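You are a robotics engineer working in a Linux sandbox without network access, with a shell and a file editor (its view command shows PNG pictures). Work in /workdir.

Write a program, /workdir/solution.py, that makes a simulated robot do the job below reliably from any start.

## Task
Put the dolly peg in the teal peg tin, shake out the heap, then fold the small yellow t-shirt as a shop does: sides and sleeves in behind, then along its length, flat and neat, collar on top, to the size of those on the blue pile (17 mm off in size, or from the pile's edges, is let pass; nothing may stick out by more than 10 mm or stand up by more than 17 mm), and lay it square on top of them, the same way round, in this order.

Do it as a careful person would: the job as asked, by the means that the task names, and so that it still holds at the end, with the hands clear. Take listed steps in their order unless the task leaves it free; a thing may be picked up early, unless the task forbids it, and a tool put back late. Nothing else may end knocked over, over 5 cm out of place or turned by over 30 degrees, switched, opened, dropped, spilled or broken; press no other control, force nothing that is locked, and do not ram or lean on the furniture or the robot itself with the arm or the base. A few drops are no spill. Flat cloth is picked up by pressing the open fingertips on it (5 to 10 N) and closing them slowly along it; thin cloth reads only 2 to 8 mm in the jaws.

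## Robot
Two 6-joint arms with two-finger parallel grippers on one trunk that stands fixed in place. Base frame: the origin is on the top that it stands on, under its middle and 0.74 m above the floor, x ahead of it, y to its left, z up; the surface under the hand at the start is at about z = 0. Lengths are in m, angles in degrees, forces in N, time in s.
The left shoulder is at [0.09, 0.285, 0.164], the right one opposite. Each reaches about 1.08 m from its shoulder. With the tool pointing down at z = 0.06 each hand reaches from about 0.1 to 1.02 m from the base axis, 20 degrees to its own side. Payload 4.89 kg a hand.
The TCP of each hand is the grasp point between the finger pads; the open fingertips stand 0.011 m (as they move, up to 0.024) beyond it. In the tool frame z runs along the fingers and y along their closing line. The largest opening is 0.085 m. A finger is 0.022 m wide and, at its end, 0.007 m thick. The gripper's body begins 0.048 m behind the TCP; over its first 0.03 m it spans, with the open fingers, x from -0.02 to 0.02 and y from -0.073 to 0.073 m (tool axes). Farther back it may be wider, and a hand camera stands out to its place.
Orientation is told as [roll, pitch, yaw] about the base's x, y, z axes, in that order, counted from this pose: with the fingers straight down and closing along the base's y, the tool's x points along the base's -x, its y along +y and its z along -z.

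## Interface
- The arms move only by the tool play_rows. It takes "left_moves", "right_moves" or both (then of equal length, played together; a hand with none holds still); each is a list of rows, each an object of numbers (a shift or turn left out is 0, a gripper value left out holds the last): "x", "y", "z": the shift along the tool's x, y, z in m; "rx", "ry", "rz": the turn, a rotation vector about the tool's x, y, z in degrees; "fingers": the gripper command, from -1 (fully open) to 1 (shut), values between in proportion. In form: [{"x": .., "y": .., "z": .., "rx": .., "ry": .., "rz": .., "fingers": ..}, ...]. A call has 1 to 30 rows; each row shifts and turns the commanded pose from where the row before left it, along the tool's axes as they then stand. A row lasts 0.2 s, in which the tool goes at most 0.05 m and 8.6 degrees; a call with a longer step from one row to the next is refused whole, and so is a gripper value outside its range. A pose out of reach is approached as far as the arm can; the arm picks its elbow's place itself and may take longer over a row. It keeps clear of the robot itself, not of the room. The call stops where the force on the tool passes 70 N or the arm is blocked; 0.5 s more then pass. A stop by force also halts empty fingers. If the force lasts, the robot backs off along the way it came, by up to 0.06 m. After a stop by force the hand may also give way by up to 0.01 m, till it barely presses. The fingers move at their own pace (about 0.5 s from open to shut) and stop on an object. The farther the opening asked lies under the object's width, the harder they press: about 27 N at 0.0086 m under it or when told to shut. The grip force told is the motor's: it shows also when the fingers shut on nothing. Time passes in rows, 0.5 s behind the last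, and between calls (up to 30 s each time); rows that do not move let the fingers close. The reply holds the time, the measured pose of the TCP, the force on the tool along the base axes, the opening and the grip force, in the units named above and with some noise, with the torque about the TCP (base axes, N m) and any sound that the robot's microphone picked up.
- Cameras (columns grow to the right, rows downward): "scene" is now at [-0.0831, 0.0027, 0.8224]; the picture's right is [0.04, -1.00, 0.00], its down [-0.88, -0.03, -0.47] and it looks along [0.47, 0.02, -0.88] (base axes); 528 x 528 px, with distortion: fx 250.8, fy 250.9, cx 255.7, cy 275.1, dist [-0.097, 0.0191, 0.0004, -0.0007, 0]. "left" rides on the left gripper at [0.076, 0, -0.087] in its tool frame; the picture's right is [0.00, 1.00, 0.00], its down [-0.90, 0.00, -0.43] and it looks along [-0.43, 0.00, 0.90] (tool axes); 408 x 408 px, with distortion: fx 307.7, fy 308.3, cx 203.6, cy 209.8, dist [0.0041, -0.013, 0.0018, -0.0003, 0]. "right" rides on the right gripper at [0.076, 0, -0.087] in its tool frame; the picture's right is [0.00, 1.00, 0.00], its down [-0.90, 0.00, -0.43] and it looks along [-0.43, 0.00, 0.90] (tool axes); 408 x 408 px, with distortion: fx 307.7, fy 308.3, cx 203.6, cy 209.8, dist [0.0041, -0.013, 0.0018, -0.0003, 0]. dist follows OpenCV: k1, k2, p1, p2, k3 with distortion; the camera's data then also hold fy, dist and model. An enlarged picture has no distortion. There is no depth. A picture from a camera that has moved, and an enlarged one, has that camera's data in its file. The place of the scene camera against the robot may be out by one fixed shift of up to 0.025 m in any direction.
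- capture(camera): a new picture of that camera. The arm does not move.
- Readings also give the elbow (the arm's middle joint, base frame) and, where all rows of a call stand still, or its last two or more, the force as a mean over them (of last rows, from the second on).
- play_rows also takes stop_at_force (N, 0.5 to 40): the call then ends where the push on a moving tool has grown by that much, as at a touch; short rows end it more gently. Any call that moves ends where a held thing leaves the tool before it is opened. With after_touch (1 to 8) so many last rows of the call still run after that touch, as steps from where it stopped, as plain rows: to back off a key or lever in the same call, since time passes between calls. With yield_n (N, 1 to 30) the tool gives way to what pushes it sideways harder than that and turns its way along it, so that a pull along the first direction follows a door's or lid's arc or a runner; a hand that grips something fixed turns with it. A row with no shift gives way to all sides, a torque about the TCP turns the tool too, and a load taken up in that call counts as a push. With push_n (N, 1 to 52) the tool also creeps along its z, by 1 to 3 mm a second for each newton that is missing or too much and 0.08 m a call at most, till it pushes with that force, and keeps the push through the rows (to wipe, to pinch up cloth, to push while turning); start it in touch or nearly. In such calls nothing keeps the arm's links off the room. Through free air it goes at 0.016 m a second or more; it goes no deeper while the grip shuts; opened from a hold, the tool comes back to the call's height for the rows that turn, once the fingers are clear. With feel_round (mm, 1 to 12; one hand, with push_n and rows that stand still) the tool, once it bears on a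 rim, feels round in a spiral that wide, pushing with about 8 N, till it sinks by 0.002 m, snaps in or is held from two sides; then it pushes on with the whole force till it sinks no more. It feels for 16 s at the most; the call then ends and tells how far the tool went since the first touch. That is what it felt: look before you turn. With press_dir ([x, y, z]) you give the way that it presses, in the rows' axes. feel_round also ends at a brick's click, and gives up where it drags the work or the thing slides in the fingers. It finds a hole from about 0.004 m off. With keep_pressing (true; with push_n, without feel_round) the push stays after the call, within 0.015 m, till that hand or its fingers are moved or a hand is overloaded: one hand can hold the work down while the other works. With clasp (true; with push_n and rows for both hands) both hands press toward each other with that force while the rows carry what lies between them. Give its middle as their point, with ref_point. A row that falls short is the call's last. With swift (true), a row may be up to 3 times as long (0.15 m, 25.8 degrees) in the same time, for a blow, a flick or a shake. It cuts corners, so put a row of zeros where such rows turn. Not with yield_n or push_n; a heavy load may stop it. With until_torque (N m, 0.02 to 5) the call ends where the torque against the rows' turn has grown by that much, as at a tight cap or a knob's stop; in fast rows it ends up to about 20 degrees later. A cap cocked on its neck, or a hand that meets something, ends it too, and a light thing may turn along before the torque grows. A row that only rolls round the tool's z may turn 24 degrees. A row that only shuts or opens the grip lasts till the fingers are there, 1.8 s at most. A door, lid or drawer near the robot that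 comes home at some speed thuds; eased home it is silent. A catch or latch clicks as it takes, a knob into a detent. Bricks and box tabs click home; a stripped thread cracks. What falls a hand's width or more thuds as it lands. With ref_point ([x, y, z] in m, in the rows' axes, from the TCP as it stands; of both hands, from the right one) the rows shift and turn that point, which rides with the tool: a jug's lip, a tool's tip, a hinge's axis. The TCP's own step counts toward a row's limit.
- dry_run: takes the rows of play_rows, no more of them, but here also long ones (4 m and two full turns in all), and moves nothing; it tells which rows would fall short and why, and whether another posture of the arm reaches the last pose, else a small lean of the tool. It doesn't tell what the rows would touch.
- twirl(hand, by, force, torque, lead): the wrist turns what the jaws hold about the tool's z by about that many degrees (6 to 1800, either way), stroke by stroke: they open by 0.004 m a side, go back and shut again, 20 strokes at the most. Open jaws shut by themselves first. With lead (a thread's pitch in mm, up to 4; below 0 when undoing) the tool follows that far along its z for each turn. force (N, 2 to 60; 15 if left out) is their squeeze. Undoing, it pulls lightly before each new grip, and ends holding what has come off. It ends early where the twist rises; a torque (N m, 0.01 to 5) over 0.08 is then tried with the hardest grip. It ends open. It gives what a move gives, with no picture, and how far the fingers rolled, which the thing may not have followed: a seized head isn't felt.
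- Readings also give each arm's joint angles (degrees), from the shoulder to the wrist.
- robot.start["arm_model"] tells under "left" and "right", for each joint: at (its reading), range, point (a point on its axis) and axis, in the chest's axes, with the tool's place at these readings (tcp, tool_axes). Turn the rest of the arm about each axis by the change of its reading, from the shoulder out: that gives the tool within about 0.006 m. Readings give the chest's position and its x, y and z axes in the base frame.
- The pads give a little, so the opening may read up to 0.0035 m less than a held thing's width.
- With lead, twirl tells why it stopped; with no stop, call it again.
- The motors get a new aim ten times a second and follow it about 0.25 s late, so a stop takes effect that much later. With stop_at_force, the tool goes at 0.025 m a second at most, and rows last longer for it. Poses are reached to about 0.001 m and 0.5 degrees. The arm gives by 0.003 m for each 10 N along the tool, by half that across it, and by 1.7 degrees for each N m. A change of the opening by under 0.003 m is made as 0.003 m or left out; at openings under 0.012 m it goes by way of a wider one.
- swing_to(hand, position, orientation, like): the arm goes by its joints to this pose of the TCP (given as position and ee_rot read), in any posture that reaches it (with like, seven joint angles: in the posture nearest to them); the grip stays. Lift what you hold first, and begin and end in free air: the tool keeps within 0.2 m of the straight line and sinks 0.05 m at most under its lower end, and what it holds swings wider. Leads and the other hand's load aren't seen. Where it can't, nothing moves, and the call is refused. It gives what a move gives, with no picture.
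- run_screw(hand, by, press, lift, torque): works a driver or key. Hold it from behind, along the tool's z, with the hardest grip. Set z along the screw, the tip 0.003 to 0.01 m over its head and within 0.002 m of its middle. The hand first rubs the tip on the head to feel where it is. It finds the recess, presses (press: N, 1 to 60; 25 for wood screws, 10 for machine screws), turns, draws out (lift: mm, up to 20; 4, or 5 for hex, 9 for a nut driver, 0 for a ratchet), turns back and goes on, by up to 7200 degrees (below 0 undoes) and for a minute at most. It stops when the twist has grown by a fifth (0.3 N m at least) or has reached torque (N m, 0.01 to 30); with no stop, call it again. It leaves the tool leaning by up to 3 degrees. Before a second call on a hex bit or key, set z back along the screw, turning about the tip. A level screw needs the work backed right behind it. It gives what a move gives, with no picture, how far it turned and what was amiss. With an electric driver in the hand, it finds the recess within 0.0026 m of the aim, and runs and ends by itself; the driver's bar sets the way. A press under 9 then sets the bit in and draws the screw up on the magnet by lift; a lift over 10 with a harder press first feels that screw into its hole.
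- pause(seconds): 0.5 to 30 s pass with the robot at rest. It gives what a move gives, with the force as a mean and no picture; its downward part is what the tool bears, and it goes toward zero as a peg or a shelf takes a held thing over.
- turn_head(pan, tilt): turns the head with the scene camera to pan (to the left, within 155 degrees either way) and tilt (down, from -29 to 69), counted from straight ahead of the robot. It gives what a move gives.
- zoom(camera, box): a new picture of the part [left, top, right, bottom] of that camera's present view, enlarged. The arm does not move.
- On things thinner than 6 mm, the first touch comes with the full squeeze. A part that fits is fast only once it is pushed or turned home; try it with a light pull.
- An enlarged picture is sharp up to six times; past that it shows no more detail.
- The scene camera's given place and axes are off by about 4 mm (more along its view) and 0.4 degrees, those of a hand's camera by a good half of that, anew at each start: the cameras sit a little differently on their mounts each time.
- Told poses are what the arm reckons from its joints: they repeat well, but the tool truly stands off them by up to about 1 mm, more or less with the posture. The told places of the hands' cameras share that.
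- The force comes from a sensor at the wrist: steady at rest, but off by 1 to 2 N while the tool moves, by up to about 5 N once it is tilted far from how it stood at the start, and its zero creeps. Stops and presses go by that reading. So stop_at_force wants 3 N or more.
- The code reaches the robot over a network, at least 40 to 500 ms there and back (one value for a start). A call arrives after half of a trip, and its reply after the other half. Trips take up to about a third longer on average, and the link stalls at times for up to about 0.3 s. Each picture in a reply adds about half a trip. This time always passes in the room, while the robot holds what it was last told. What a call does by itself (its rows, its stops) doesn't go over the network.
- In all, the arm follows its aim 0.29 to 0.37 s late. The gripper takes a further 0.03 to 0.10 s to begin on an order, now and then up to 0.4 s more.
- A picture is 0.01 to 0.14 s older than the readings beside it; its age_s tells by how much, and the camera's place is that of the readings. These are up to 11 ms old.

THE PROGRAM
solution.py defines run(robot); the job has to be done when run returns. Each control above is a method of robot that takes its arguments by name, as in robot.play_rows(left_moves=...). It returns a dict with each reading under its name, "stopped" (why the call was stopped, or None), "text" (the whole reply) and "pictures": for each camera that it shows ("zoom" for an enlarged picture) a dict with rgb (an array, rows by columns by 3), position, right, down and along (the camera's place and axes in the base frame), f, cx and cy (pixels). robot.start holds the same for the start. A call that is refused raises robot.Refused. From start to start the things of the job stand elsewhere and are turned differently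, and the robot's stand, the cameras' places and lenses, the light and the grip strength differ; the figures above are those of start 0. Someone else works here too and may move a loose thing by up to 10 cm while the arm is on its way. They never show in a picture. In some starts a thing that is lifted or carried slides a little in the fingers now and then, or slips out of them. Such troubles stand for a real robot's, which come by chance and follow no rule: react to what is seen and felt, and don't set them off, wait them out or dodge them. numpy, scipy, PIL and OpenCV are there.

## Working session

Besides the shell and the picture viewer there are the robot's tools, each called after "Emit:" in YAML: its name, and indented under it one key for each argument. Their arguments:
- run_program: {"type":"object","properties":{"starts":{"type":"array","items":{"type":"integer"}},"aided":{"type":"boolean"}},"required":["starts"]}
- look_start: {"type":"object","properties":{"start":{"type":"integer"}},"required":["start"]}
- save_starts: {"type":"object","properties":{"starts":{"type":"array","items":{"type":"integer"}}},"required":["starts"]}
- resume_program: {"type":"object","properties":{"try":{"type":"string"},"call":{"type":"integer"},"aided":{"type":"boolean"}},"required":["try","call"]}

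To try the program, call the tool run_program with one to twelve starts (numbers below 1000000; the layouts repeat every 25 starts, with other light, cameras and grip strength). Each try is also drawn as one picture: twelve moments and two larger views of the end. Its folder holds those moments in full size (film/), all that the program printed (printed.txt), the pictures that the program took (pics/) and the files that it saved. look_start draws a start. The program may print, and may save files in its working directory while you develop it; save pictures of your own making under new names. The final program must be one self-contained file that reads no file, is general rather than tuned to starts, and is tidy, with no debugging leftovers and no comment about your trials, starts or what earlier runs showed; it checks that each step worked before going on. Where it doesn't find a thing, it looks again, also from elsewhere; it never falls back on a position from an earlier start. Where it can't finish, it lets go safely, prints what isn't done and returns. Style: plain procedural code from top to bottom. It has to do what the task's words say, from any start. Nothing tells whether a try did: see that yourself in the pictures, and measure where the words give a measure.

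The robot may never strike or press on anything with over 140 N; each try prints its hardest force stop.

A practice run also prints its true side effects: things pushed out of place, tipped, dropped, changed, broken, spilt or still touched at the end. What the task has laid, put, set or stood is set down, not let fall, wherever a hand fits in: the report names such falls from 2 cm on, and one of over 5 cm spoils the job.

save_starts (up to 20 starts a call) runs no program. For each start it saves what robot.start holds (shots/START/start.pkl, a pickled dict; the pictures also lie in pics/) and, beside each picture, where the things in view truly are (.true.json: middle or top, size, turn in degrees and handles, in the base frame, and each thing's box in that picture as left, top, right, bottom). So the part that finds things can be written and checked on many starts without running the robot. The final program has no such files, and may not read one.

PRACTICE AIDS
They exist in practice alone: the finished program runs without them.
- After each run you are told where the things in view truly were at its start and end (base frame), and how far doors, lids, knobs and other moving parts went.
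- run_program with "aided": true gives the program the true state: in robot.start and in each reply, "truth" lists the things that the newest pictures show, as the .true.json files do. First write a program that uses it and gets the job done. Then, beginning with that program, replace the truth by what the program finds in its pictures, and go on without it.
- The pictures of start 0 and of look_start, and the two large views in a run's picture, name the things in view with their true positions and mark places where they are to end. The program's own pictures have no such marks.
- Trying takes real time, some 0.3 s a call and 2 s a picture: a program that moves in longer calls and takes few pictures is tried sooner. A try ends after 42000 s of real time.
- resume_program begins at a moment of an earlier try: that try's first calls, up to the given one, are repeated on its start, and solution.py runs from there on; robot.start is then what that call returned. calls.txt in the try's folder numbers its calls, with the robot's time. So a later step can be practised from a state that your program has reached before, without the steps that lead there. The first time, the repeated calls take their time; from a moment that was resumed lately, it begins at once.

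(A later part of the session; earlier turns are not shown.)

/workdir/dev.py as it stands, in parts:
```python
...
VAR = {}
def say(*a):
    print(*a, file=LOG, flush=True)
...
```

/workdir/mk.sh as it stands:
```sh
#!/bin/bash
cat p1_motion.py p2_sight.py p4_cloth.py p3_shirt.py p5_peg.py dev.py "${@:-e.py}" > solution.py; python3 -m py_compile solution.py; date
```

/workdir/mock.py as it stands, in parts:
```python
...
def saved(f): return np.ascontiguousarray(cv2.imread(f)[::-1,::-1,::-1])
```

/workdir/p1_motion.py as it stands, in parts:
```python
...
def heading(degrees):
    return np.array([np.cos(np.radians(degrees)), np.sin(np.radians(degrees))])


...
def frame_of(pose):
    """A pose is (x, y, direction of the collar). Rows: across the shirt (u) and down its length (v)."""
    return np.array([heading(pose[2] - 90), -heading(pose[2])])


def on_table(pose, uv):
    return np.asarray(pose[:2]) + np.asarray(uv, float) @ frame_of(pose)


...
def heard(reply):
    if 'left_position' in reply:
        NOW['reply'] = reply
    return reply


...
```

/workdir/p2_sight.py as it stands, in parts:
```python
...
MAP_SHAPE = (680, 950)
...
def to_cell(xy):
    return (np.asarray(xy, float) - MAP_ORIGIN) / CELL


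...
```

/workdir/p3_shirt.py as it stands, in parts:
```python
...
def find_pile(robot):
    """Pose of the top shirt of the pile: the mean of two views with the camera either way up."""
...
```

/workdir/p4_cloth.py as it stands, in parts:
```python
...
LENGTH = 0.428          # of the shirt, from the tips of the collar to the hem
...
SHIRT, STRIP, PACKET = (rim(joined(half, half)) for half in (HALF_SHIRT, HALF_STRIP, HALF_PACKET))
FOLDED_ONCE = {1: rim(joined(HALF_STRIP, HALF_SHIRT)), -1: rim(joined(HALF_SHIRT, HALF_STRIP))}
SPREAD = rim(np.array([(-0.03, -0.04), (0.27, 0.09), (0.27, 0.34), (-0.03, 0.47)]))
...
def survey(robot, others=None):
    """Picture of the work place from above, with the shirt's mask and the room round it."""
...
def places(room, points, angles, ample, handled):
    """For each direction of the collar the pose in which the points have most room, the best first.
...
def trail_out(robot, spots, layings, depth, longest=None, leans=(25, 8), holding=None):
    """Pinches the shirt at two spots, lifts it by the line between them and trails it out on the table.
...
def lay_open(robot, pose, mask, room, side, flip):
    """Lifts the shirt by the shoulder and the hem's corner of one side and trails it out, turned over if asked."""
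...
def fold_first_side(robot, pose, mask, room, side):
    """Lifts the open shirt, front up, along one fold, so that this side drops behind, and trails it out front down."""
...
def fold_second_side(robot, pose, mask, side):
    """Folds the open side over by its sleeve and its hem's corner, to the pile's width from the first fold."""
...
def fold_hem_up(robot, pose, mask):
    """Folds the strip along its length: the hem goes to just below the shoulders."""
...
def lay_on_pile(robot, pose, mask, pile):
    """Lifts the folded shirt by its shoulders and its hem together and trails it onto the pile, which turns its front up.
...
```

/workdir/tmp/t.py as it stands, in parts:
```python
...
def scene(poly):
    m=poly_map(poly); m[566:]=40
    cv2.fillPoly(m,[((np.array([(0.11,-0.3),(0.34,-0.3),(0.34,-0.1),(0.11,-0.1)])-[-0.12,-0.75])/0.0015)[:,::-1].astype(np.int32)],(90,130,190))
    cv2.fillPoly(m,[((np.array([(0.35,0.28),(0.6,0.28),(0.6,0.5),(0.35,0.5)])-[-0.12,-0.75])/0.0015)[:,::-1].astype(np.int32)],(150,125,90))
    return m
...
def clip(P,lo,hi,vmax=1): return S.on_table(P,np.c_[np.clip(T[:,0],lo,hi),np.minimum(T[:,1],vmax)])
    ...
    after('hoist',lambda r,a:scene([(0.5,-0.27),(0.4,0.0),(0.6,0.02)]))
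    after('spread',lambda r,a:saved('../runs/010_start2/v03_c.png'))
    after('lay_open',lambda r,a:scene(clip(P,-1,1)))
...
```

```bash
cd /workdir && python3 - <<'E'
s=open('/workdir/tmp/t.py').read()
s=s.replace("saved('../runs/010_start2/v03_c.png')","scene(clip(np.array([0.4,0.15,95.]),-0.1,1))")
open('/workdir/tmp/t.py','w').write(s)
E
python3 tmp/t.py 0 | grep -v ARMS; grep -v "^  t=\|dry:\|TRUTH\|KEEP" log.txt | cut -c1-200 | head -60
cat > ghost.py <<'E'


def run(robot):
    """Dry runs only."""
    global in_reach
    heard(robot.start)
    VAR.update(w3=0.044, curl=12, w4=0.054, early=0.012, pitch=1)
    pile = find_pile(robot)
    pic, mask, room = survey(robot)
    class Done(Exception): pass
    tries = [0]
    reach = in_reach
    def counted(robot, ways):
        tries[0] += 1
        ok = reach(robot, ways)
        if ok:
            raise Done(np.round(ways['right'][-1][:2], 2).tolist())
        return ok
    in_reach = counted
    def attempt(name, f):
        tries[0] = 0
        try:
            f()
        except Done as e:
            say('RES', name, 'ok after', tries[0], e)
        except (Trouble, robot.Refused) as e:
            say('RES', name, 'FAIL', tries[0], e)
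    def drawn(shape, pose):
        m = np.zeros(MAP_SHAPE, np.uint8)
        cv2.fillPoly(m, [to_cell(on_table(pose, shape[0]))[:, ::-1].astype(np.int32)], 1)
        return m > 0
    targets = places(room, SPREAD[0][::6], (148, 142, 154, 135), 0.02, np.array([(0.15, LENGTH / 2)]))
    for spots in ({'left': np.array([0.47, -0.02]), 'right': np.array([0.55, -0.53])}, {'left': np.array([0.3, 0.1]), 'right': np.array([0.68, -0.15])}):
        attempt('spread', lambda: trail_out(robot, spots, [(t, on_table(t, (0, LENGTH / 2)), -frame_of(t)[0]) for t in targets], 0.29, 0.49, (5,)))
    t = targets[0] if targets else np.array([0.28, 0.08, 148])
    for side, c in ((1, t[2] - 50), (1, t[2] - 130)):
        mid = on_table(t, (0.1, LENGTH / 2))
        pose = np.r_[mid + LENGTH / 2 * heading(c), c]
        for side in (1, -1):
            for flip in (0, 1):
                attempt('open %s %d %d' % (pose.round(2), side, flip), lambda: lay_open(robot, pose, drawn(SHIRT, pose), room, side, flip))
    for held in (1, -1):
        pose = places(room, SHIRT[0][held * SHIRT[0][:, 0] < 0.18][::6], (110, 100, 120, 90, 130, 80), 0.04, np.array([(0, LENGTH / 2)]))[0]
        attempt('reopen %s' % pose.round(2), lambda: lay_open(robot, pose, drawn(SHIRT, pose), room, -held, False))
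        attempt('first %s %s' % (pose.round(2), -held), lambda: fold_first_side(robot, pose, drawn(SHIRT, pose), room, -held))
        ps = places(room, np.vstack([FOLDED_ONCE[held][0][::6], STRIP[0][::6] - [0, 0.03]]), (135, 125, 145, 115, 105), 0.025, STRIP[0][::6])
        for p in ps[:1]:
            attempt('  second %s' % p.round(2), lambda: fold_second_side(robot, p, drawn(FOLDED_ONCE[held], p), -held))
            attempt('  hem', lambda: fold_hem_up(robot, p, drawn(STRIP, p)))
            attempt('  pile', lambda: lay_on_pile(robot, p, drawn(PACKET, p), pile))
E
./mk.sh ghost.py
```

```text
!! 157.0 REACH left [0.344 0.226 0.04 ] (np.float64(0.12999502831526283), np.float64(3.2885310294113443))
0 210.5999999999999 1
key 0 1798444079.8432393
{'w3': 0.034, 'curl': 0, 'w4': 0.046, 'early': 0.012, 'pitch': 0.7, 'pat': True, 'cap': 300}
== hoist
HEAP [ 0.477 -0.055]
MOUNT [0. 0.]
FIT [0.519, -0.254, 230.398] score 0.24 area 0.0282 0 {'neck': 0.17, 'hem': 0.0, 'shoulder': 0.96, 'sleeve': 0.76, 'flank': 0.04}
== spread
GRIP 0 0.0012 [('right', np.float64(0.04), 0.005)]
places [(np.float64(0.018), [0.27, 0.07, 148.0]), (np.float64(0.016), [0.27, 0.1, 142.0]), (np.float64(0.014), [0.28, 0.05, 154.0]), (np.float64(0.011), [0.27, 0.12, 135.0])]
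GRIP 0 0.0012 [('left', np.float64(0.04), 0.005)]
FIT [0.397, 0.149, 95.098] score 0.66 area 0.1083 1 {'neck': 0.97, 'hem': 0.98, 'shoulder': 0.98, 'sleeve': 0.98, 'flank': 0.98}
== open
places [(np.float64(0.032), [0.41, 0.22, 110.0]), (np.float64(0.034), [0.46, 0.23, 100.0]), (np.float64(0.023), [0.35, 0.22, 120.0]), (np.float64(0.026), [0.52, 0.21, 90.0]), (np.float64(0.014), [0.31
GRIP 0 0.0012 [('left', np.float64(0.04), 0.005), ('right', np.float64(0.04), 0.005)]
FIT [0.408, 0.199, 110.035] score 0.98 area 0.1382 -1 {'neck': 0.98, 'hem': 0.97, 'shoulder': 0.99, 'sleeve': 0.98, 'flank': 0.98}
SEEN open score 0.96 misfit 0.015 off [0. 0.] 0.0
PROFILE open [0.408, 0.199, 110.04] lo [-128. -192. -228. -216. -152. -153. -152. -152. -153. -152.] hi [126. 192. 240. 216. 153. 153. 152. 153. 152. 152.] v 2.0 427.0
RELIEF open [0.    0.017 0.07  0.07  0.07 ] known 0.27
== first -1
places [(np.float64(0.016), [0.3, 0.19, 135.0]), (np.float64(0.009), [0.35, 0.2, 125.0]), (np.float64(0.016), [0.26, 0.19, 145.0]), (np.float64(-0.002), [0.38, 0.21, 115.0]), (np.float64(-0.007), [0.4
GRIP 0 0.0027 [('left', np.float64(0.046), 0.005), ('right', np.float64(0.046), 0.005)]
SEEN once score 0.97 misfit 0.003 off [-0.001 -0.   ] -0.1
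PROFILE once [0.264, 0.192, 144.937] lo [-127. -192. -241. -215. -153. -152. -153. -152. -153. -153.] hi [94. 94. 94. 94. 94. 94. 94. 94. 94. 94.] v 2.0 427.0
RELIEF once [0.    0.016 0.069 0.07  0.07 ] known 0.29
WIDTHS [0.246 0.247 0.246 0.246 0.247 0.247 0.246 0.246]
== second
spots [[-0.241, 0.122], [-0.153, 0.41]] goals [[0.06, 0.122], [-0.007, 0.41]]
splay 0 heel 0
GRIP 0 0.0012 [('left', np.float64(0.028), 0.005), ('right', np.float64(0.028), 0.005)]
SEEN strip score 0.95 misfit 0.004 off [-0.002 -0.001] 0.0
PROFILE strip [0.262, 0.191, 144.944] lo [-93. -93. -93. -93. -93. -93. -94. -93. -94. -93.] hi [93. 93. 94. 93. 93. 93. 93. 94. 93. 94.] v 4.0 426.0
RELIEF strip [0.    0.012 0.062 0.07  0.07 ] known 0.30
== hem
spots [[-0.073, 0.425], [0.074, 0.426]] goals [[-0.073, 0.028], [0.073, 0.028]]
splay 6 heel 0
GRIP 0 0.0027 [('left', np.float64(0.034), 0.005), ('right', np.float64(0.034), 0.005)]
== pile [ 0.33 -0.22  2.  ] [{'name': 'folded blue t-shirt', 'centre': [0.211, -0.188, 0.031], 'size': [0.189, 0.229, 0.021], 'yaw': -87.0, 'tilt': 0, 'foot_top_z': [0.021, 0.042], 'box': [289, 279, 3
SEEN packet score 0.90 misfit 0.006 off [-0.001 -0.   ] -0.0
PROFILE packet [0.261, 0.191, 144.925] lo [-91. -92. -91. -92. -91.  nan  nan  nan  nan  nan] hi [91. 92. 92. 92. 92. nan nan nan nan nan] v 4.0 226.0
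RELIEF packet [0.    0.006 0.026 0.062 0.07 ] known 0.19
across [-0.072  0.071] level 0.060 length 0.225
splay 3 heel 10
GRIP 0 0.0045 [('left', np.float64(0.046), 0.005), ('right', np.float64(0.046), 0.005)]
SEEN end score 0.29 misfit 0.178 off [-0.012 -0.015] -0.1
PROFILE end [0.33, -0.22, 2.0] lo [70. 68. 67. 66. 64. nan nan nan nan nan] hi [83. 82. 82. 82. 82. nan nan nan nan nan] v 35.0 214.0
RELIEF end [0.03  0.034 0.039 0.066 0.067] known 0.14
SEEN endpat score 0.29 misfit 0.178 off [-0.012 -0.015] -0.1
PROFILE endpat [0.33, -0.22, 2.0] lo [70. 68. 67. 66. 64. nan nan nan nan nan] hi [83. 82. 82. 82. 82. nan nan nan nan nan] v 35.0 214.0
RELIEF endpat [0.03  0.034 0.039 0.066 0.067] known 0.14
1798444083.1097205
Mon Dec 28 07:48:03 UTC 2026
```

Emit:
run_program:
  starts: [0,1,2,3,4,5,6,7,8,9,10,11]
  aided: true

```text
start 0: the program ran to its end; ended at 21 s after 34 calls; force stops 0; side effects: none; picture: runs/026_start0/film.png
truly, at the start (base frame, m): dolly peg middle [0.024, -0.074, 0.008], turned 3.0 degrees; tin top [0.031, -0.22, 0.004], turned -91.0 degrees; small yellow t-shirt middle [0.165, 0.209, 0.033], its own corners (two of the hem, then the upper outer ends) [[0.097, 0.209, 0.001], [0.156, 0.211, 0.001], [0.199, 0.11, 0.001], [0.11, 0.287, 0.001]], the middle of its top edge [0.254, 0.203, 0.008], 19% lying open; ironing basket middle [0.435, 0.408, 0.023], turned -1.0 degrees; folded blue t-shirt middle [0.211, -0.188, 0.031], turned -87.0 degrees; folded blue t-shirt middle [0.222, -0.183, 0.01], turned -90.0 degrees
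truly, at the end (base frame, m): dolly peg middle [0.024, -0.074, 0.008], turned 3.0 degrees; tin top [0.031, -0.22, 0.004], turned -91.0 degrees; small yellow t-shirt middle [0.165, 0.209, 0.033], its own corners (two of the hem, then the upper outer ends) [[0.097, 0.209, 0.001], [0.156, 0.211, 0.001], [0.199, 0.11, 0.001], [0.11, 0.287, 0.001]], the middle of its top edge [0.254, 0.203, 0.008], 19% lying open; folded blue t-shirt middle [0.211, -0.188, 0.031], turned -87.0 degrees; folded blue t-shirt middle [0.222, -0.183, 0.01], turned -90.0 degrees

start 1: the program ran to its end; ended at 28 s after 30 calls; force stops 0; side effects: none; picture: runs/026_start1/film.png
truly, at the start (base frame, m): dolly peg middle [0.028, -0.093, 0.008], turned 12.0 degrees; tin top [0.023, -0.232, 0.004], turned -80.0 degrees; small yellow t-shirt middle [0.165, 0.209, 0.033], its own corners (two of the hem, then the upper outer ends) [[0.097, 0.209, 0.001], [0.156, 0.211, 0.001], [0.199, 0.11, 0.001], [0.11, 0.287, 0.001]], the middle of its top edge [0.254, 0.203, 0.008], 19% lying open; ironing basket middle [0.509, 0.389, 0.023], turned -11.0 degrees
truly, at the end (base frame, m): dolly peg middle [0.028, -0.093, 0.008], turned 12.0 degrees; tin top [0.023, -0.232, 0.004], turned -80.0 degrees; small yellow t-shirt middle [0.165, 0.209, 0.033], its own corners (two of the hem, then the upper outer ends) [[0.097, 0.209, 0.001], [0.156, 0.211, 0.001], [0.199, 0.11, 0.001], [0.11, 0.287, 0.001]], the middle of its top edge [0.254, 0.203, 0.008], 19% lying open; folded blue t-shirt middle [0.224, -0.223, 0.031], turned -83.0 degrees; folded blue t-shirt middle [0.236, -0.214, 0.01], turned -86.0 degrees

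start 2: the program ran to its end; ended at 23 s after 34 calls; force stops 0; side effects: none; picture: runs/026_start2/film.png
truly, at the start (base frame, m): dolly peg middle [0.031, -0.093, 0.008], turned -26.0 degrees; tin top [0.007, -0.216, 0.004], turned -88.0 degrees; small yellow t-shirt middle [0.155, 0.191, 0.033], its own corners (two of the hem, then the upper outer ends) [[0.223, 0.191, 0.001], [0.164, 0.189, 0.001], [0.121, 0.29, 0.001], [0.21, 0.113, 0.001]], the middle of its top edge [0.066, 0.197, 0.008], 19% lying open; ironing basket middle [0.484, 0.385, 0.023], turned -13.0 degrees; folded blue t-shirt middle [0.216, -0.197, 0.031], turned -93.0 degrees; folded blue t-shirt middle [0.226, -0.196, 0.01], turned -95.0 degrees
truly, at the end (base frame, m): dolly peg middle [0.031, -0.093, 0.008], turned -26.0 degrees; tin top [0.007, -0.216, 0.004], turned -88.0 degrees; small yellow t-shirt middle [0.155, 0.191, 0.033], its own corners (two of the hem, then the upper outer ends) [[0.223, 0.191, 0.001], [0.164, 0.189, 0.001], [0.121, 0.29, 0.001], [0.21, 0.113, 0.001]], the middle of its top edge [0.066, 0.197, 0.008], 19% lying open; folded blue t-shirt middle [0.216, -0.197, 0.031], turned -93.0 degrees; folded blue t-shirt middle [0.226, -0.196, 0.01], turned -95.0 degrees

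start 3: the program ran to its end; ended at 23 s after 32 calls; force stops 0; side effects: none; picture: runs/026_start3/film.png
truly, at the start (base frame, m): dolly peg middle [0.027, -0.102, 0.008], turned 1.0 degrees; tin top [0.022, -0.228, 0.004], turned -83.0 degrees; small yellow t-shirt middle [0.155, 0.191, 0.033], its own corners (two of the hem, then the upper outer ends) [[0.223, 0.191, 0.001], [0.164, 0.189, 0.001], [0.121, 0.29, 0.001], [0.21, 0.113, 0.001]], the middle of its top edge [0.066, 0.197, 0.008], 19% lying open; ironing basket middle [0.466, 0.421, 0.023], turned 1.0 degrees
truly, at the end (base frame, m): dolly peg middle [0.027, -0.102, 0.008], turned 1.0 degrees; tin top [0.022, -0.228, 0.004], turned -83.0 degrees; small yellow t-shirt middle [0.155, 0.191, 0.033], its own corners (two of the hem, then the upper outer ends) [[0.223, 0.191, 0.001], [0.164, 0.189, 0.001], [0.121, 0.29, 0.001], [0.21, 0.113, 0.001]], the middle of its top edge [0.066, 0.197, 0.008], 19% lying open; folded blue t-shirt middle [0.222, -0.214, 0.031], turned -92.0 degrees; folded blue t-shirt middle [0.232, -0.212, 0.01], turned -94.0 degrees

start 4: the program ran to its end; ended at 21 s after 36 calls; force stops 0; side effects: none; picture: runs/026_start4/film.png
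truly, at the start (base frame, m): dolly peg middle [0.031, -0.103, 0.008], turned -40.0 degrees; tin top [0.012, -0.235, 0.004], turned -90.0 degrees; small yellow t-shirt middle [0.165, 0.209, 0.033], its own corners (two of the hem, then the upper outer ends) [[0.097, 0.209, 0.001], [0.156, 0.211, 0.001], [0.199, 0.11, 0.001], [0.11, 0.287, 0.001]], the middle of its top edge [0.254, 0.203, 0.008], 19% lying open; ironing basket middle [0.464, 0.404, 0.023], turned 2.0 degrees
truly, at the end (base frame, m): dolly peg middle [0.031, -0.103, 0.008], turned -40.0 degrees; tin top [0.012, -0.235, 0.004], turned -90.0 degrees; small yellow t-shirt middle [0.165, 0.209, 0.033], its own corners (two of the hem, then the upper outer ends) [[0.097, 0.209, 0.001], [0.156, 0.211, 0.001], [0.199, 0.11, 0.001], [0.11, 0.287, 0.001]], the middle of its top edge [0.254, 0.203, 0.008], 19% lying open; folded blue t-shirt middle [0.219, -0.237, 0.031], turned -95.0 degrees; folded blue t-shirt middle [0.229, -0.239, 0.01], turned -97.0 degrees

start 5: the program ran to its end; ended at 21 s after 32 calls; force stops 0; side effects: none; picture: runs/026_start5/film.png
truly, at the start (base frame, m): dolly peg middle [0.01, -0.095, 0.008], turned -20.0 degrees; tin top [0.003, -0.218, 0.004], turned -98.0 degrees; small yellow t-shirt middle [0.165, 0.209, 0.033], its own corners (two of the hem, then the upper outer ends) [[0.097, 0.209, 0.001], [0.156, 0.211, 0.001], [0.199, 0.11, 0.001], [0.11, 0.287, 0.001]], the middle of its top edge [0.254, 0.203, 0.008], 19% lying open; ironing basket middle [0.537, 0.415, 0.023], turned 10.0 degrees; folded blue t-shirt middle [0.225, -0.229, 0.031], turned -88.0 degrees; folded blue t-shirt middle [0.235, -0.225, 0.01], turned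 -91.0 degrees
truly, at the end (base frame, m): dolly peg middle [0.01, -0.095, 0.008], turned -20.0 degrees; tin top [0.003, -0.218, 0.004], turned -98.0 degrees; small yellow t-shirt middle [0.165, 0.209, 0.033], its own corners (two of the hem, then the upper outer ends) [[0.097, 0.209, 0.001], [0.156, 0.211, 0.001], [0.199, 0.11, 0.001], [0.11, 0.287, 0.001]], the middle of its top edge [0.254, 0.203, 0.008], 19% lying open; folded blue t-shirt middle [0.225, -0.229, 0.031], turned -88.0 degrees; folded blue t-shirt middle [0.235, -0.225, 0.01], turned -91.0 degrees

start 6: the program ran to its end; ended at 20 s after 32 calls; force stops 0; side effects: none; picture: runs/026_start6/film.png
truly, at the start (base frame, m): dolly peg middle [0.034, -0.078, 0.008], turned -6.0 degrees; tin top [0.005, -0.207, 0.004], turned -97.0 degrees; small yellow t-shirt middle [0.155, 0.191, 0.033], its own corners (two of the hem, then the upper outer ends) [[0.223, 0.191, 0.001], [0.164, 0.189, 0.001], [0.121, 0.29, 0.001], [0.21, 0.113, 0.001]], the middle of its top edge [0.066, 0.197, 0.008], 19% lying open; ironing basket middle [0.491, 0.396, 0.023], turned -5.0 degrees; folded blue t-shirt middle [0.221, -0.206, 0.031], turned -89.0 degrees
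truly, at the end (base frame, m): dolly peg middle [0.034, -0.078, 0.008], turned -6.0 degrees; tin top [0.005, -0.207, 0.004], turned -97.0 degrees; small yellow t-shirt middle [0.155, 0.191, 0.033], its own corners (two of the hem, then the upper outer ends) [[0.223, 0.191, 0.001], [0.164, 0.189, 0.001], [0.121, 0.29, 0.001], [0.21, 0.113, 0.001]], the middle of its top edge [0.066, 0.197, 0.008], 19% lying open; folded blue t-shirt middle [0.221, -0.206, 0.031], turned -89.0 degrees; folded blue t-shirt middle [0.231, -0.202, 0.01], turned -91.0 degrees

start 7: the program ran to its end; ended at 25 s after 32 calls; force stops 0; side effects: none; picture: runs/026_start7/film.png
truly, at the start (base frame, m): dolly peg middle [0.014, -0.091, 0.008], turned -9.0 degrees; tin top [0.021, -0.218, 0.004], turned -89.0 degrees; small yellow t-shirt middle [0.155, 0.191, 0.033], its own corners (two of the hem, then the upper outer ends) [[0.223, 0.191, 0.001], [0.164, 0.189, 0.001], [0.121, 0.29, 0.001], [0.21, 0.113, 0.001]], the middle of its top edge [0.066, 0.197, 0.008], 19% lying open; ironing basket middle [0.51, 0.43, 0.023], turned -4.0 degrees; folded blue t-shirt middle [0.222, -0.212, 0.031], turned -86.0 degrees; folded blue t-shirt middle [0.234, -0.205, 0.01], turned -88.0 degrees
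truly, at the end (base frame, m): dolly peg middle [0.014, -0.091, 0.008], turned -9.0 degrees; tin top [0.021, -0.218, 0.004], turned -89.0 degrees; small yellow t-shirt middle [0.155, 0.191, 0.033], its own corners (two of the hem, then the upper outer ends) [[0.223, 0.191, 0.001], [0.164, 0.189, 0.001], [0.121, 0.29, 0.001], [0.21, 0.113, 0.001]], the middle of its top edge [0.066, 0.197, 0.008], 19% lying open; folded blue t-shirt middle [0.222, -0.212, 0.031], turned -86.0 degrees; folded blue t-shirt middle [0.234, -0.205, 0.01], turned -88.0 degrees

start 8: the program ran to its end; ended at 23 s after 32 calls; force stops 0; side effects: none; picture: runs/026_start8/film.png
truly, at the start (base frame, m): dolly peg middle [0.016, -0.097, 0.008], turned -32.0 degrees; tin top [0.015, -0.228, 0.004], turned -108.0 degrees; small yellow t-shirt middle [0.155, 0.191, 0.033], its own corners (two of the hem, then the upper outer ends) [[0.223, 0.191, 0.001], [0.164, 0.189, 0.001], [0.121, 0.29, 0.001], [0.21, 0.113, 0.001]], the middle of its top edge [0.066, 0.197, 0.008], 19% lying open; ironing basket middle [0.474, 0.381, 0.023], turned -13.0 degrees; folded blue t-shirt middle [0.221, -0.219, 0.031], turned -92.0 degrees; folded blue t-shirt middle [0.232, -0.218, 0.01], turned -94.0 degrees
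truly, at the end (base frame, m): dolly peg middle [0.016, -0.097, 0.008], turned -32.0 degrees; tin top [0.015, -0.228, 0.004], turned -108.0 degrees; small yellow t-shirt middle [0.155, 0.191, 0.033], its own corners (two of the hem, then the upper outer ends) [[0.223, 0.191, 0.001], [0.164, 0.189, 0.001], [0.121, 0.29, 0.001], [0.21, 0.113, 0.001]], the middle of its top edge [0.066, 0.197, 0.008], 19% lying open; folded blue t-shirt middle [0.221, -0.219, 0.031], turned -92.0 degrees; folded blue t-shirt middle [0.232, -0.218, 0.01], turned -94.0 degrees

start 9: the program ran to its end; ended at 25 s after 30 calls; force stops 0; side effects: none; picture: runs/026_start9/film.png
truly, at the start (base frame, m): dolly peg middle [0.018, -0.101, 0.008], turned -33.0 degrees; tin top [0.006, -0.23, 0.004], turned -81.0 degrees; small yellow t-shirt middle [0.165, 0.209, 0.033], its own corners (two of the hem, then the upper outer ends) [[0.097, 0.209, 0.001], [0.156, 0.211, 0.001], [0.199, 0.11, 0.001], [0.11, 0.287, 0.001]], the middle of its top edge [0.254, 0.203, 0.008], 19% lying open; ironing basket middle [0.475, 0.408, 0.023], turned -9.0 degrees; folded blue t-shirt middle [0.222, -0.18, 0.031], turned -86.0 degrees; folded blue t-shirt middle [0.234, -0.174, 0.01], turned -89.0 degrees
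truly, at the end (base frame, m): dolly peg middle [0.018, -0.101, 0.008], turned -33.0 degrees; tin top [0.006, -0.23, 0.004], turned -81.0 degrees; small yellow t-shirt middle [0.165, 0.209, 0.033], its own corners (two of the hem, then the upper outer ends) [[0.097, 0.209, 0.001], [0.156, 0.211, 0.001], [0.199, 0.11, 0.001], [0.11, 0.287, 0.001]], the middle of its top edge [0.254, 0.203, 0.008], 19% lying open; folded blue t-shirt middle [0.222, -0.18, 0.031], turned -86.0 degrees; folded blue t-shirt middle [0.234, -0.174, 0.01], turned -89.0 degrees

start 10: the program ran to its end; ended at 23 s after 32 calls; force stops 0; side effects: none; picture: runs/026_start10/film.png
truly, at the start (base frame, m): dolly peg middle [0.035, -0.089, 0.008], turned -26.0 degrees; tin top [0.027, -0.243, 0.004], turned -89.0 degrees; small yellow t-shirt middle [0.155, 0.191, 0.033], its own corners (two of the hem, then the upper outer ends) [[0.223, 0.191, 0.001], [0.164, 0.189, 0.001], [0.121, 0.29, 0.001], [0.21, 0.113, 0.001]], the middle of its top edge [0.066, 0.197, 0.008], 19% lying open; ironing basket middle [0.488, 0.42, 0.023], turned 2.0 degrees; folded blue t-shirt middle [0.219, -0.235, 0.031], turned -88.0 degrees; folded blue t-shirt middle [0.229, -0.231, 0.01], turned -91.0 degrees
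truly, at the end (base frame, m): dolly peg middle [0.035, -0.089, 0.008], turned -26.0 degrees; tin top [0.027, -0.243, 0.004], turned -89.0 degrees; small yellow t-shirt middle [0.155, 0.191, 0.033], its own corners (two of the hem, then the upper outer ends) [[0.223, 0.191, 0.001], [0.164, 0.189, 0.001], [0.121, 0.29, 0.001], [0.21, 0.113, 0.001]], the middle of its top edge [0.066, 0.197, 0.008], 19% lying open; folded blue t-shirt middle [0.219, -0.235, 0.031], turned -88.0 degrees; folded blue t-shirt middle [0.229, -0.231, 0.01], turned -91.0 degrees

start 11: the program ran to its end; ended at 22 s after 32 calls; force stops 0; side effects: none; picture: runs/026_start11/film.png
truly, at the start (base frame, m): dolly peg middle [0.028, -0.091, 0.008], turned -29.0 degrees; tin top [0.032, -0.237, 0.004], turned -86.0 degrees; small yellow t-shirt middle [0.155, 0.191, 0.033], its own corners (two of the hem, then the upper outer ends) [[0.223, 0.191, 0.001], [0.164, 0.189, 0.001], [0.121, 0.29, 0.001], [0.21, 0.113, 0.001]], the middle of its top edge [0.066, 0.197, 0.008], 19% lying open; ironing basket middle [0.522, 0.419, 0.023], turned -8.0 degrees; folded blue t-shirt middle [0.223, -0.207, 0.031], turned -80.0 degrees; folded blue t-shirt middle [0.234, -0.195, 0.01], turned -83.0 degrees
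truly, at the end (base frame, m): dolly peg middle [0.028, -0.091, 0.008], turned -29.0 degrees; tin top [0.032, -0.237, 0.004], turned -86.0 degrees; small yellow t-shirt middle [0.155, 0.191, 0.033], its own corners (two of the hem, then the upper outer ends) [[0.223, 0.191, 0.001], [0.164, 0.189, 0.001], [0.121, 0.29, 0.001], [0.21, 0.113, 0.001]], the middle of its top edge [0.066, 0.197, 0.008], 19% lying open; folded blue t-shirt middle [0.223, -0.207, 0.031], turned -80.0 degrees; folded blue t-shirt middle [0.234, -0.195, 0.01], turned -83.0 degrees
```

```bash
cd /workdir && for k in 0 1 2 3 4 5 6 7 8 9 10 11; do echo -n "$k: "; grep "^RES" runs/026_start$k/log.txt | sed -E 's/RES +//; s/\[[^]]*\]//g; s/ok after //; s/  +/ /g' | tr '\n' '|'; echo; done; grep "places\|dry" runs/026_start0/log.txt | head -12 | cut -c1-250
```

```text
0: spread 1 |spread 1 |open 1 0 1 |open 1 1 1 |open -1 0 1 |open -1 1 1 |open 1 0 1 |open 1 1 1 |open -1 0 1 |open -1 1 1 |reopen 1 |first -1 1 |second 1 |hem 1 |pile 3 |reopen 1 |first 1 1 |second 1 |hem 1 |pile 3 |
1: spread 1 |spread 1 |open 1 0 1 |open 1 1 1 |open -1 0 1 |open -1 1 1 |open 1 0 1 |open 1 1 1 |open -1 0 1 |open -1 1 1 |reopen 1 |first -1 1 |second 1 |hem 1 |pile 1 |reopen 1 |first 1 1 |second 1 |hem 1 |pile 1 |
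2: spread 1 |spread 1 |open 1 0 1 |open 1 1 1 |open -1 0 1 |open -1 1 1 |open 1 0 1 |open 1 1 1 |open -1 0 1 |open -1 1 1 |reopen 1 |first -1 1 |second 1 |hem 1 |pile 3 |reopen 1 |first 1 1 |second 1 |hem 1 |pile 3 |
3: spread 1 |spread 1 |open 1 0 1 |open 1 1 1 |open -1 0 1 |open -1 1 1 |open 1 0 1 |open 1 1 1 |open -1 0 1 |open -1 1 1 |reopen 1 |first -1 1 |second 1 |hem 1 |pile 2 |reopen 1 |first 1 1 |second 1 |hem 1 |pile 2 |
4: spread 1 |spread 1 |open 1 0 1 |open 1 1 1 |open -1 0 1 |open -1 1 1 |open 1 0 1 |open 1 1 1 |open -1 0 1 |open -1 1 1 |reopen 1 |first -1 1 |second 1 |hem 1 |pile 4 |reopen 1 |first 1 1 |second 1 |hem 1 |pile 4 |
5: spread 1 |spread 1 |open 1 0 1 |open 1 1 1 |open -1 0 1 |open -1 1 1 |open 1 0 1 |open 1 1 1 |open -1 0 1 |open -1 1 1 |reopen 1 |first -1 1 |second 1 |hem 1 |pile 2 |reopen 1 |first 1 1 |second 1 |hem 1 |pile 2 |
6: spread 1 |spread 1 |open 1 0 1 |open 1 1 1 |open -1 0 1 |open -1 1 1 |open 1 0 1 |open 1 1 1 |open -1 0 1 |open -1 1 1 |reopen 1 |first -1 1 |second 1 |hem 1 |pile 2 |reopen 1 |first 1 1 |second 1 |hem 1 |pile 2 |
7: spread 1 |spread 1 |open 1 0 1 |open 1 1 1 |open -1 0 1 |open -1 1 1 |open 1 0 1 |open 1 1 1 |open -1 0 1 |open -1 1 1 |reopen 1 |first -1 1 |second 1 |hem 1 |pile 2 |reopen 1 |first 1 1 |second 1 |hem 1 |pile 2 |
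8: spread 1 |spread 1 |open 1 0 1 |open 1 1 1 |open -1 0 1 |open -1 1 1 |open 1 0 1 |open 1 1 1 |open -1 0 1 |open -1 1 1 |reopen 1 |first -1 1 |second 1 |hem 1 |pile 2 |reopen 1 |first 1 1 |second 1 |hem 1 |pile 2 |
9: spread 1 |spread 1 |open 1 0 1 |open 1 1 1 |open -1 0 1 |open -1 1 1 |open 1 0 1 |open 1 1 1 |open -1 0 1 |open -1 1 1 |reopen 1 |first -1 1 |second 1 |hem 1 |pile 1 |reopen 1 |first 1 1 |second 1 |hem 1 |pile 1 |
10: spread 1 |spread 1 |open 1 0 1 |open 1 1 1 |open -1 0 1 |open -1 1 1 |open 1 0 1 |open 1 1 1 |open -1 0 1 |open -1 1 1 |reopen 1 |first -1 1 |second 1 |hem 1 |pile 2 |reopen 1 |first 1 1 |second 1 |hem 1 |pile 2 |
11: spread 1 |spread 1 |open 1 0 1 |open 1 1 1 |open -1 0 1 |open -1 1 1 |open 1 0 1 |open 1 1 1 |open -1 0 1 |open -1 1 1 |reopen 1 |first -1 1 |second 1 |hem 1 |pile 2 |reopen 1 |first 1 1 |second 1 |hem 1 |pile 2 |
places [(np.float64(0.019), [0.28, 0.1, 148.0]), (np.float64(0.017), [0.28, 0.12, 142.0]), (np.float64(0.016), [0.28, 0.08, 154.0]), (np.float64(0.012), [0.28, 0.15, 135.0])]
   dry: every row is in reach
   dry: every row is in reach
places [(np.float64(0.038), [0.41, 0.21, 110.0]), (np.float64(0.036), [0.46, 0.21, 100.0]), (np.float64(0.025), [0.35, 0.21, 120.0]), (np.float64(0.032), [0.52, 0.21, 90.0]), (np.float64(0.019), [0.31, 0.21, 130.0]), (np.float64(0.007), [0.57, 0.22, 
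   dry: every row is in reach
places [(np.float64(0.038), [0.41, 0.21, 110.0]), (np.float64(0.025), [0.44, 0.26, 100.0]), (np.float64(0.034), [0.34, 0.23, 120.0]), (np.float64(0.005), [0.49, 0.24, 90.0]), (np.float64(0.023), [0.3, 0.2, 130.0]), (np.float64(-0.016), [0.54, 0.28, 8
   dry: every row is in reach
places [(np.float64(0.038), [0.41, 0.21, 110.0]), (np.float64(0.025), [0.44, 0.26, 100.0]), (np.float64(0.034), [0.34, 0.23, 120.0]), (np.float64(0.005), [0.49, 0.24, 90.0]), (np.float64(0.023), [0.3, 0.2, 130.0]), (np.float64(-0.016), [0.54, 0.28, 8
   dry: every row is in reach
places [(np.float64(0.038), [0.41, 0.21, 110.0]), (np.float64(0.036), [0.46, 0.21, 100.0]), (np.float64(0.025), [0.35, 0.21, 120.0]), (np.float64(0.032), [0.52, 0.21, 90.0]), (np.float64(0.019), [0.31, 0.21, 130.0]), (np.float64(0.007), [0.57, 0.22, 
   dry: every row is in reach
places [(np.float64(0.038), [0.41, 0.21, 110.0]), (np.float64(0.036), [0.46, 0.21, 100.0]), (np.float64(0.025), [0.35, 0.21, 120.0]), (np.float64(0.032), [0.52, 0.21, 90.0]), (np.float64(0.019), [0.31, 0.21, 130.0]), (np.float64(0.007), [0.57, 0.22, 
```

```bash
cd /workdir && ./mk.sh e.py && mkdir -p old/v27 && cp p?_*.py e.py dev.py old/v27/
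```

```text
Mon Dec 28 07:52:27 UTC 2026
```

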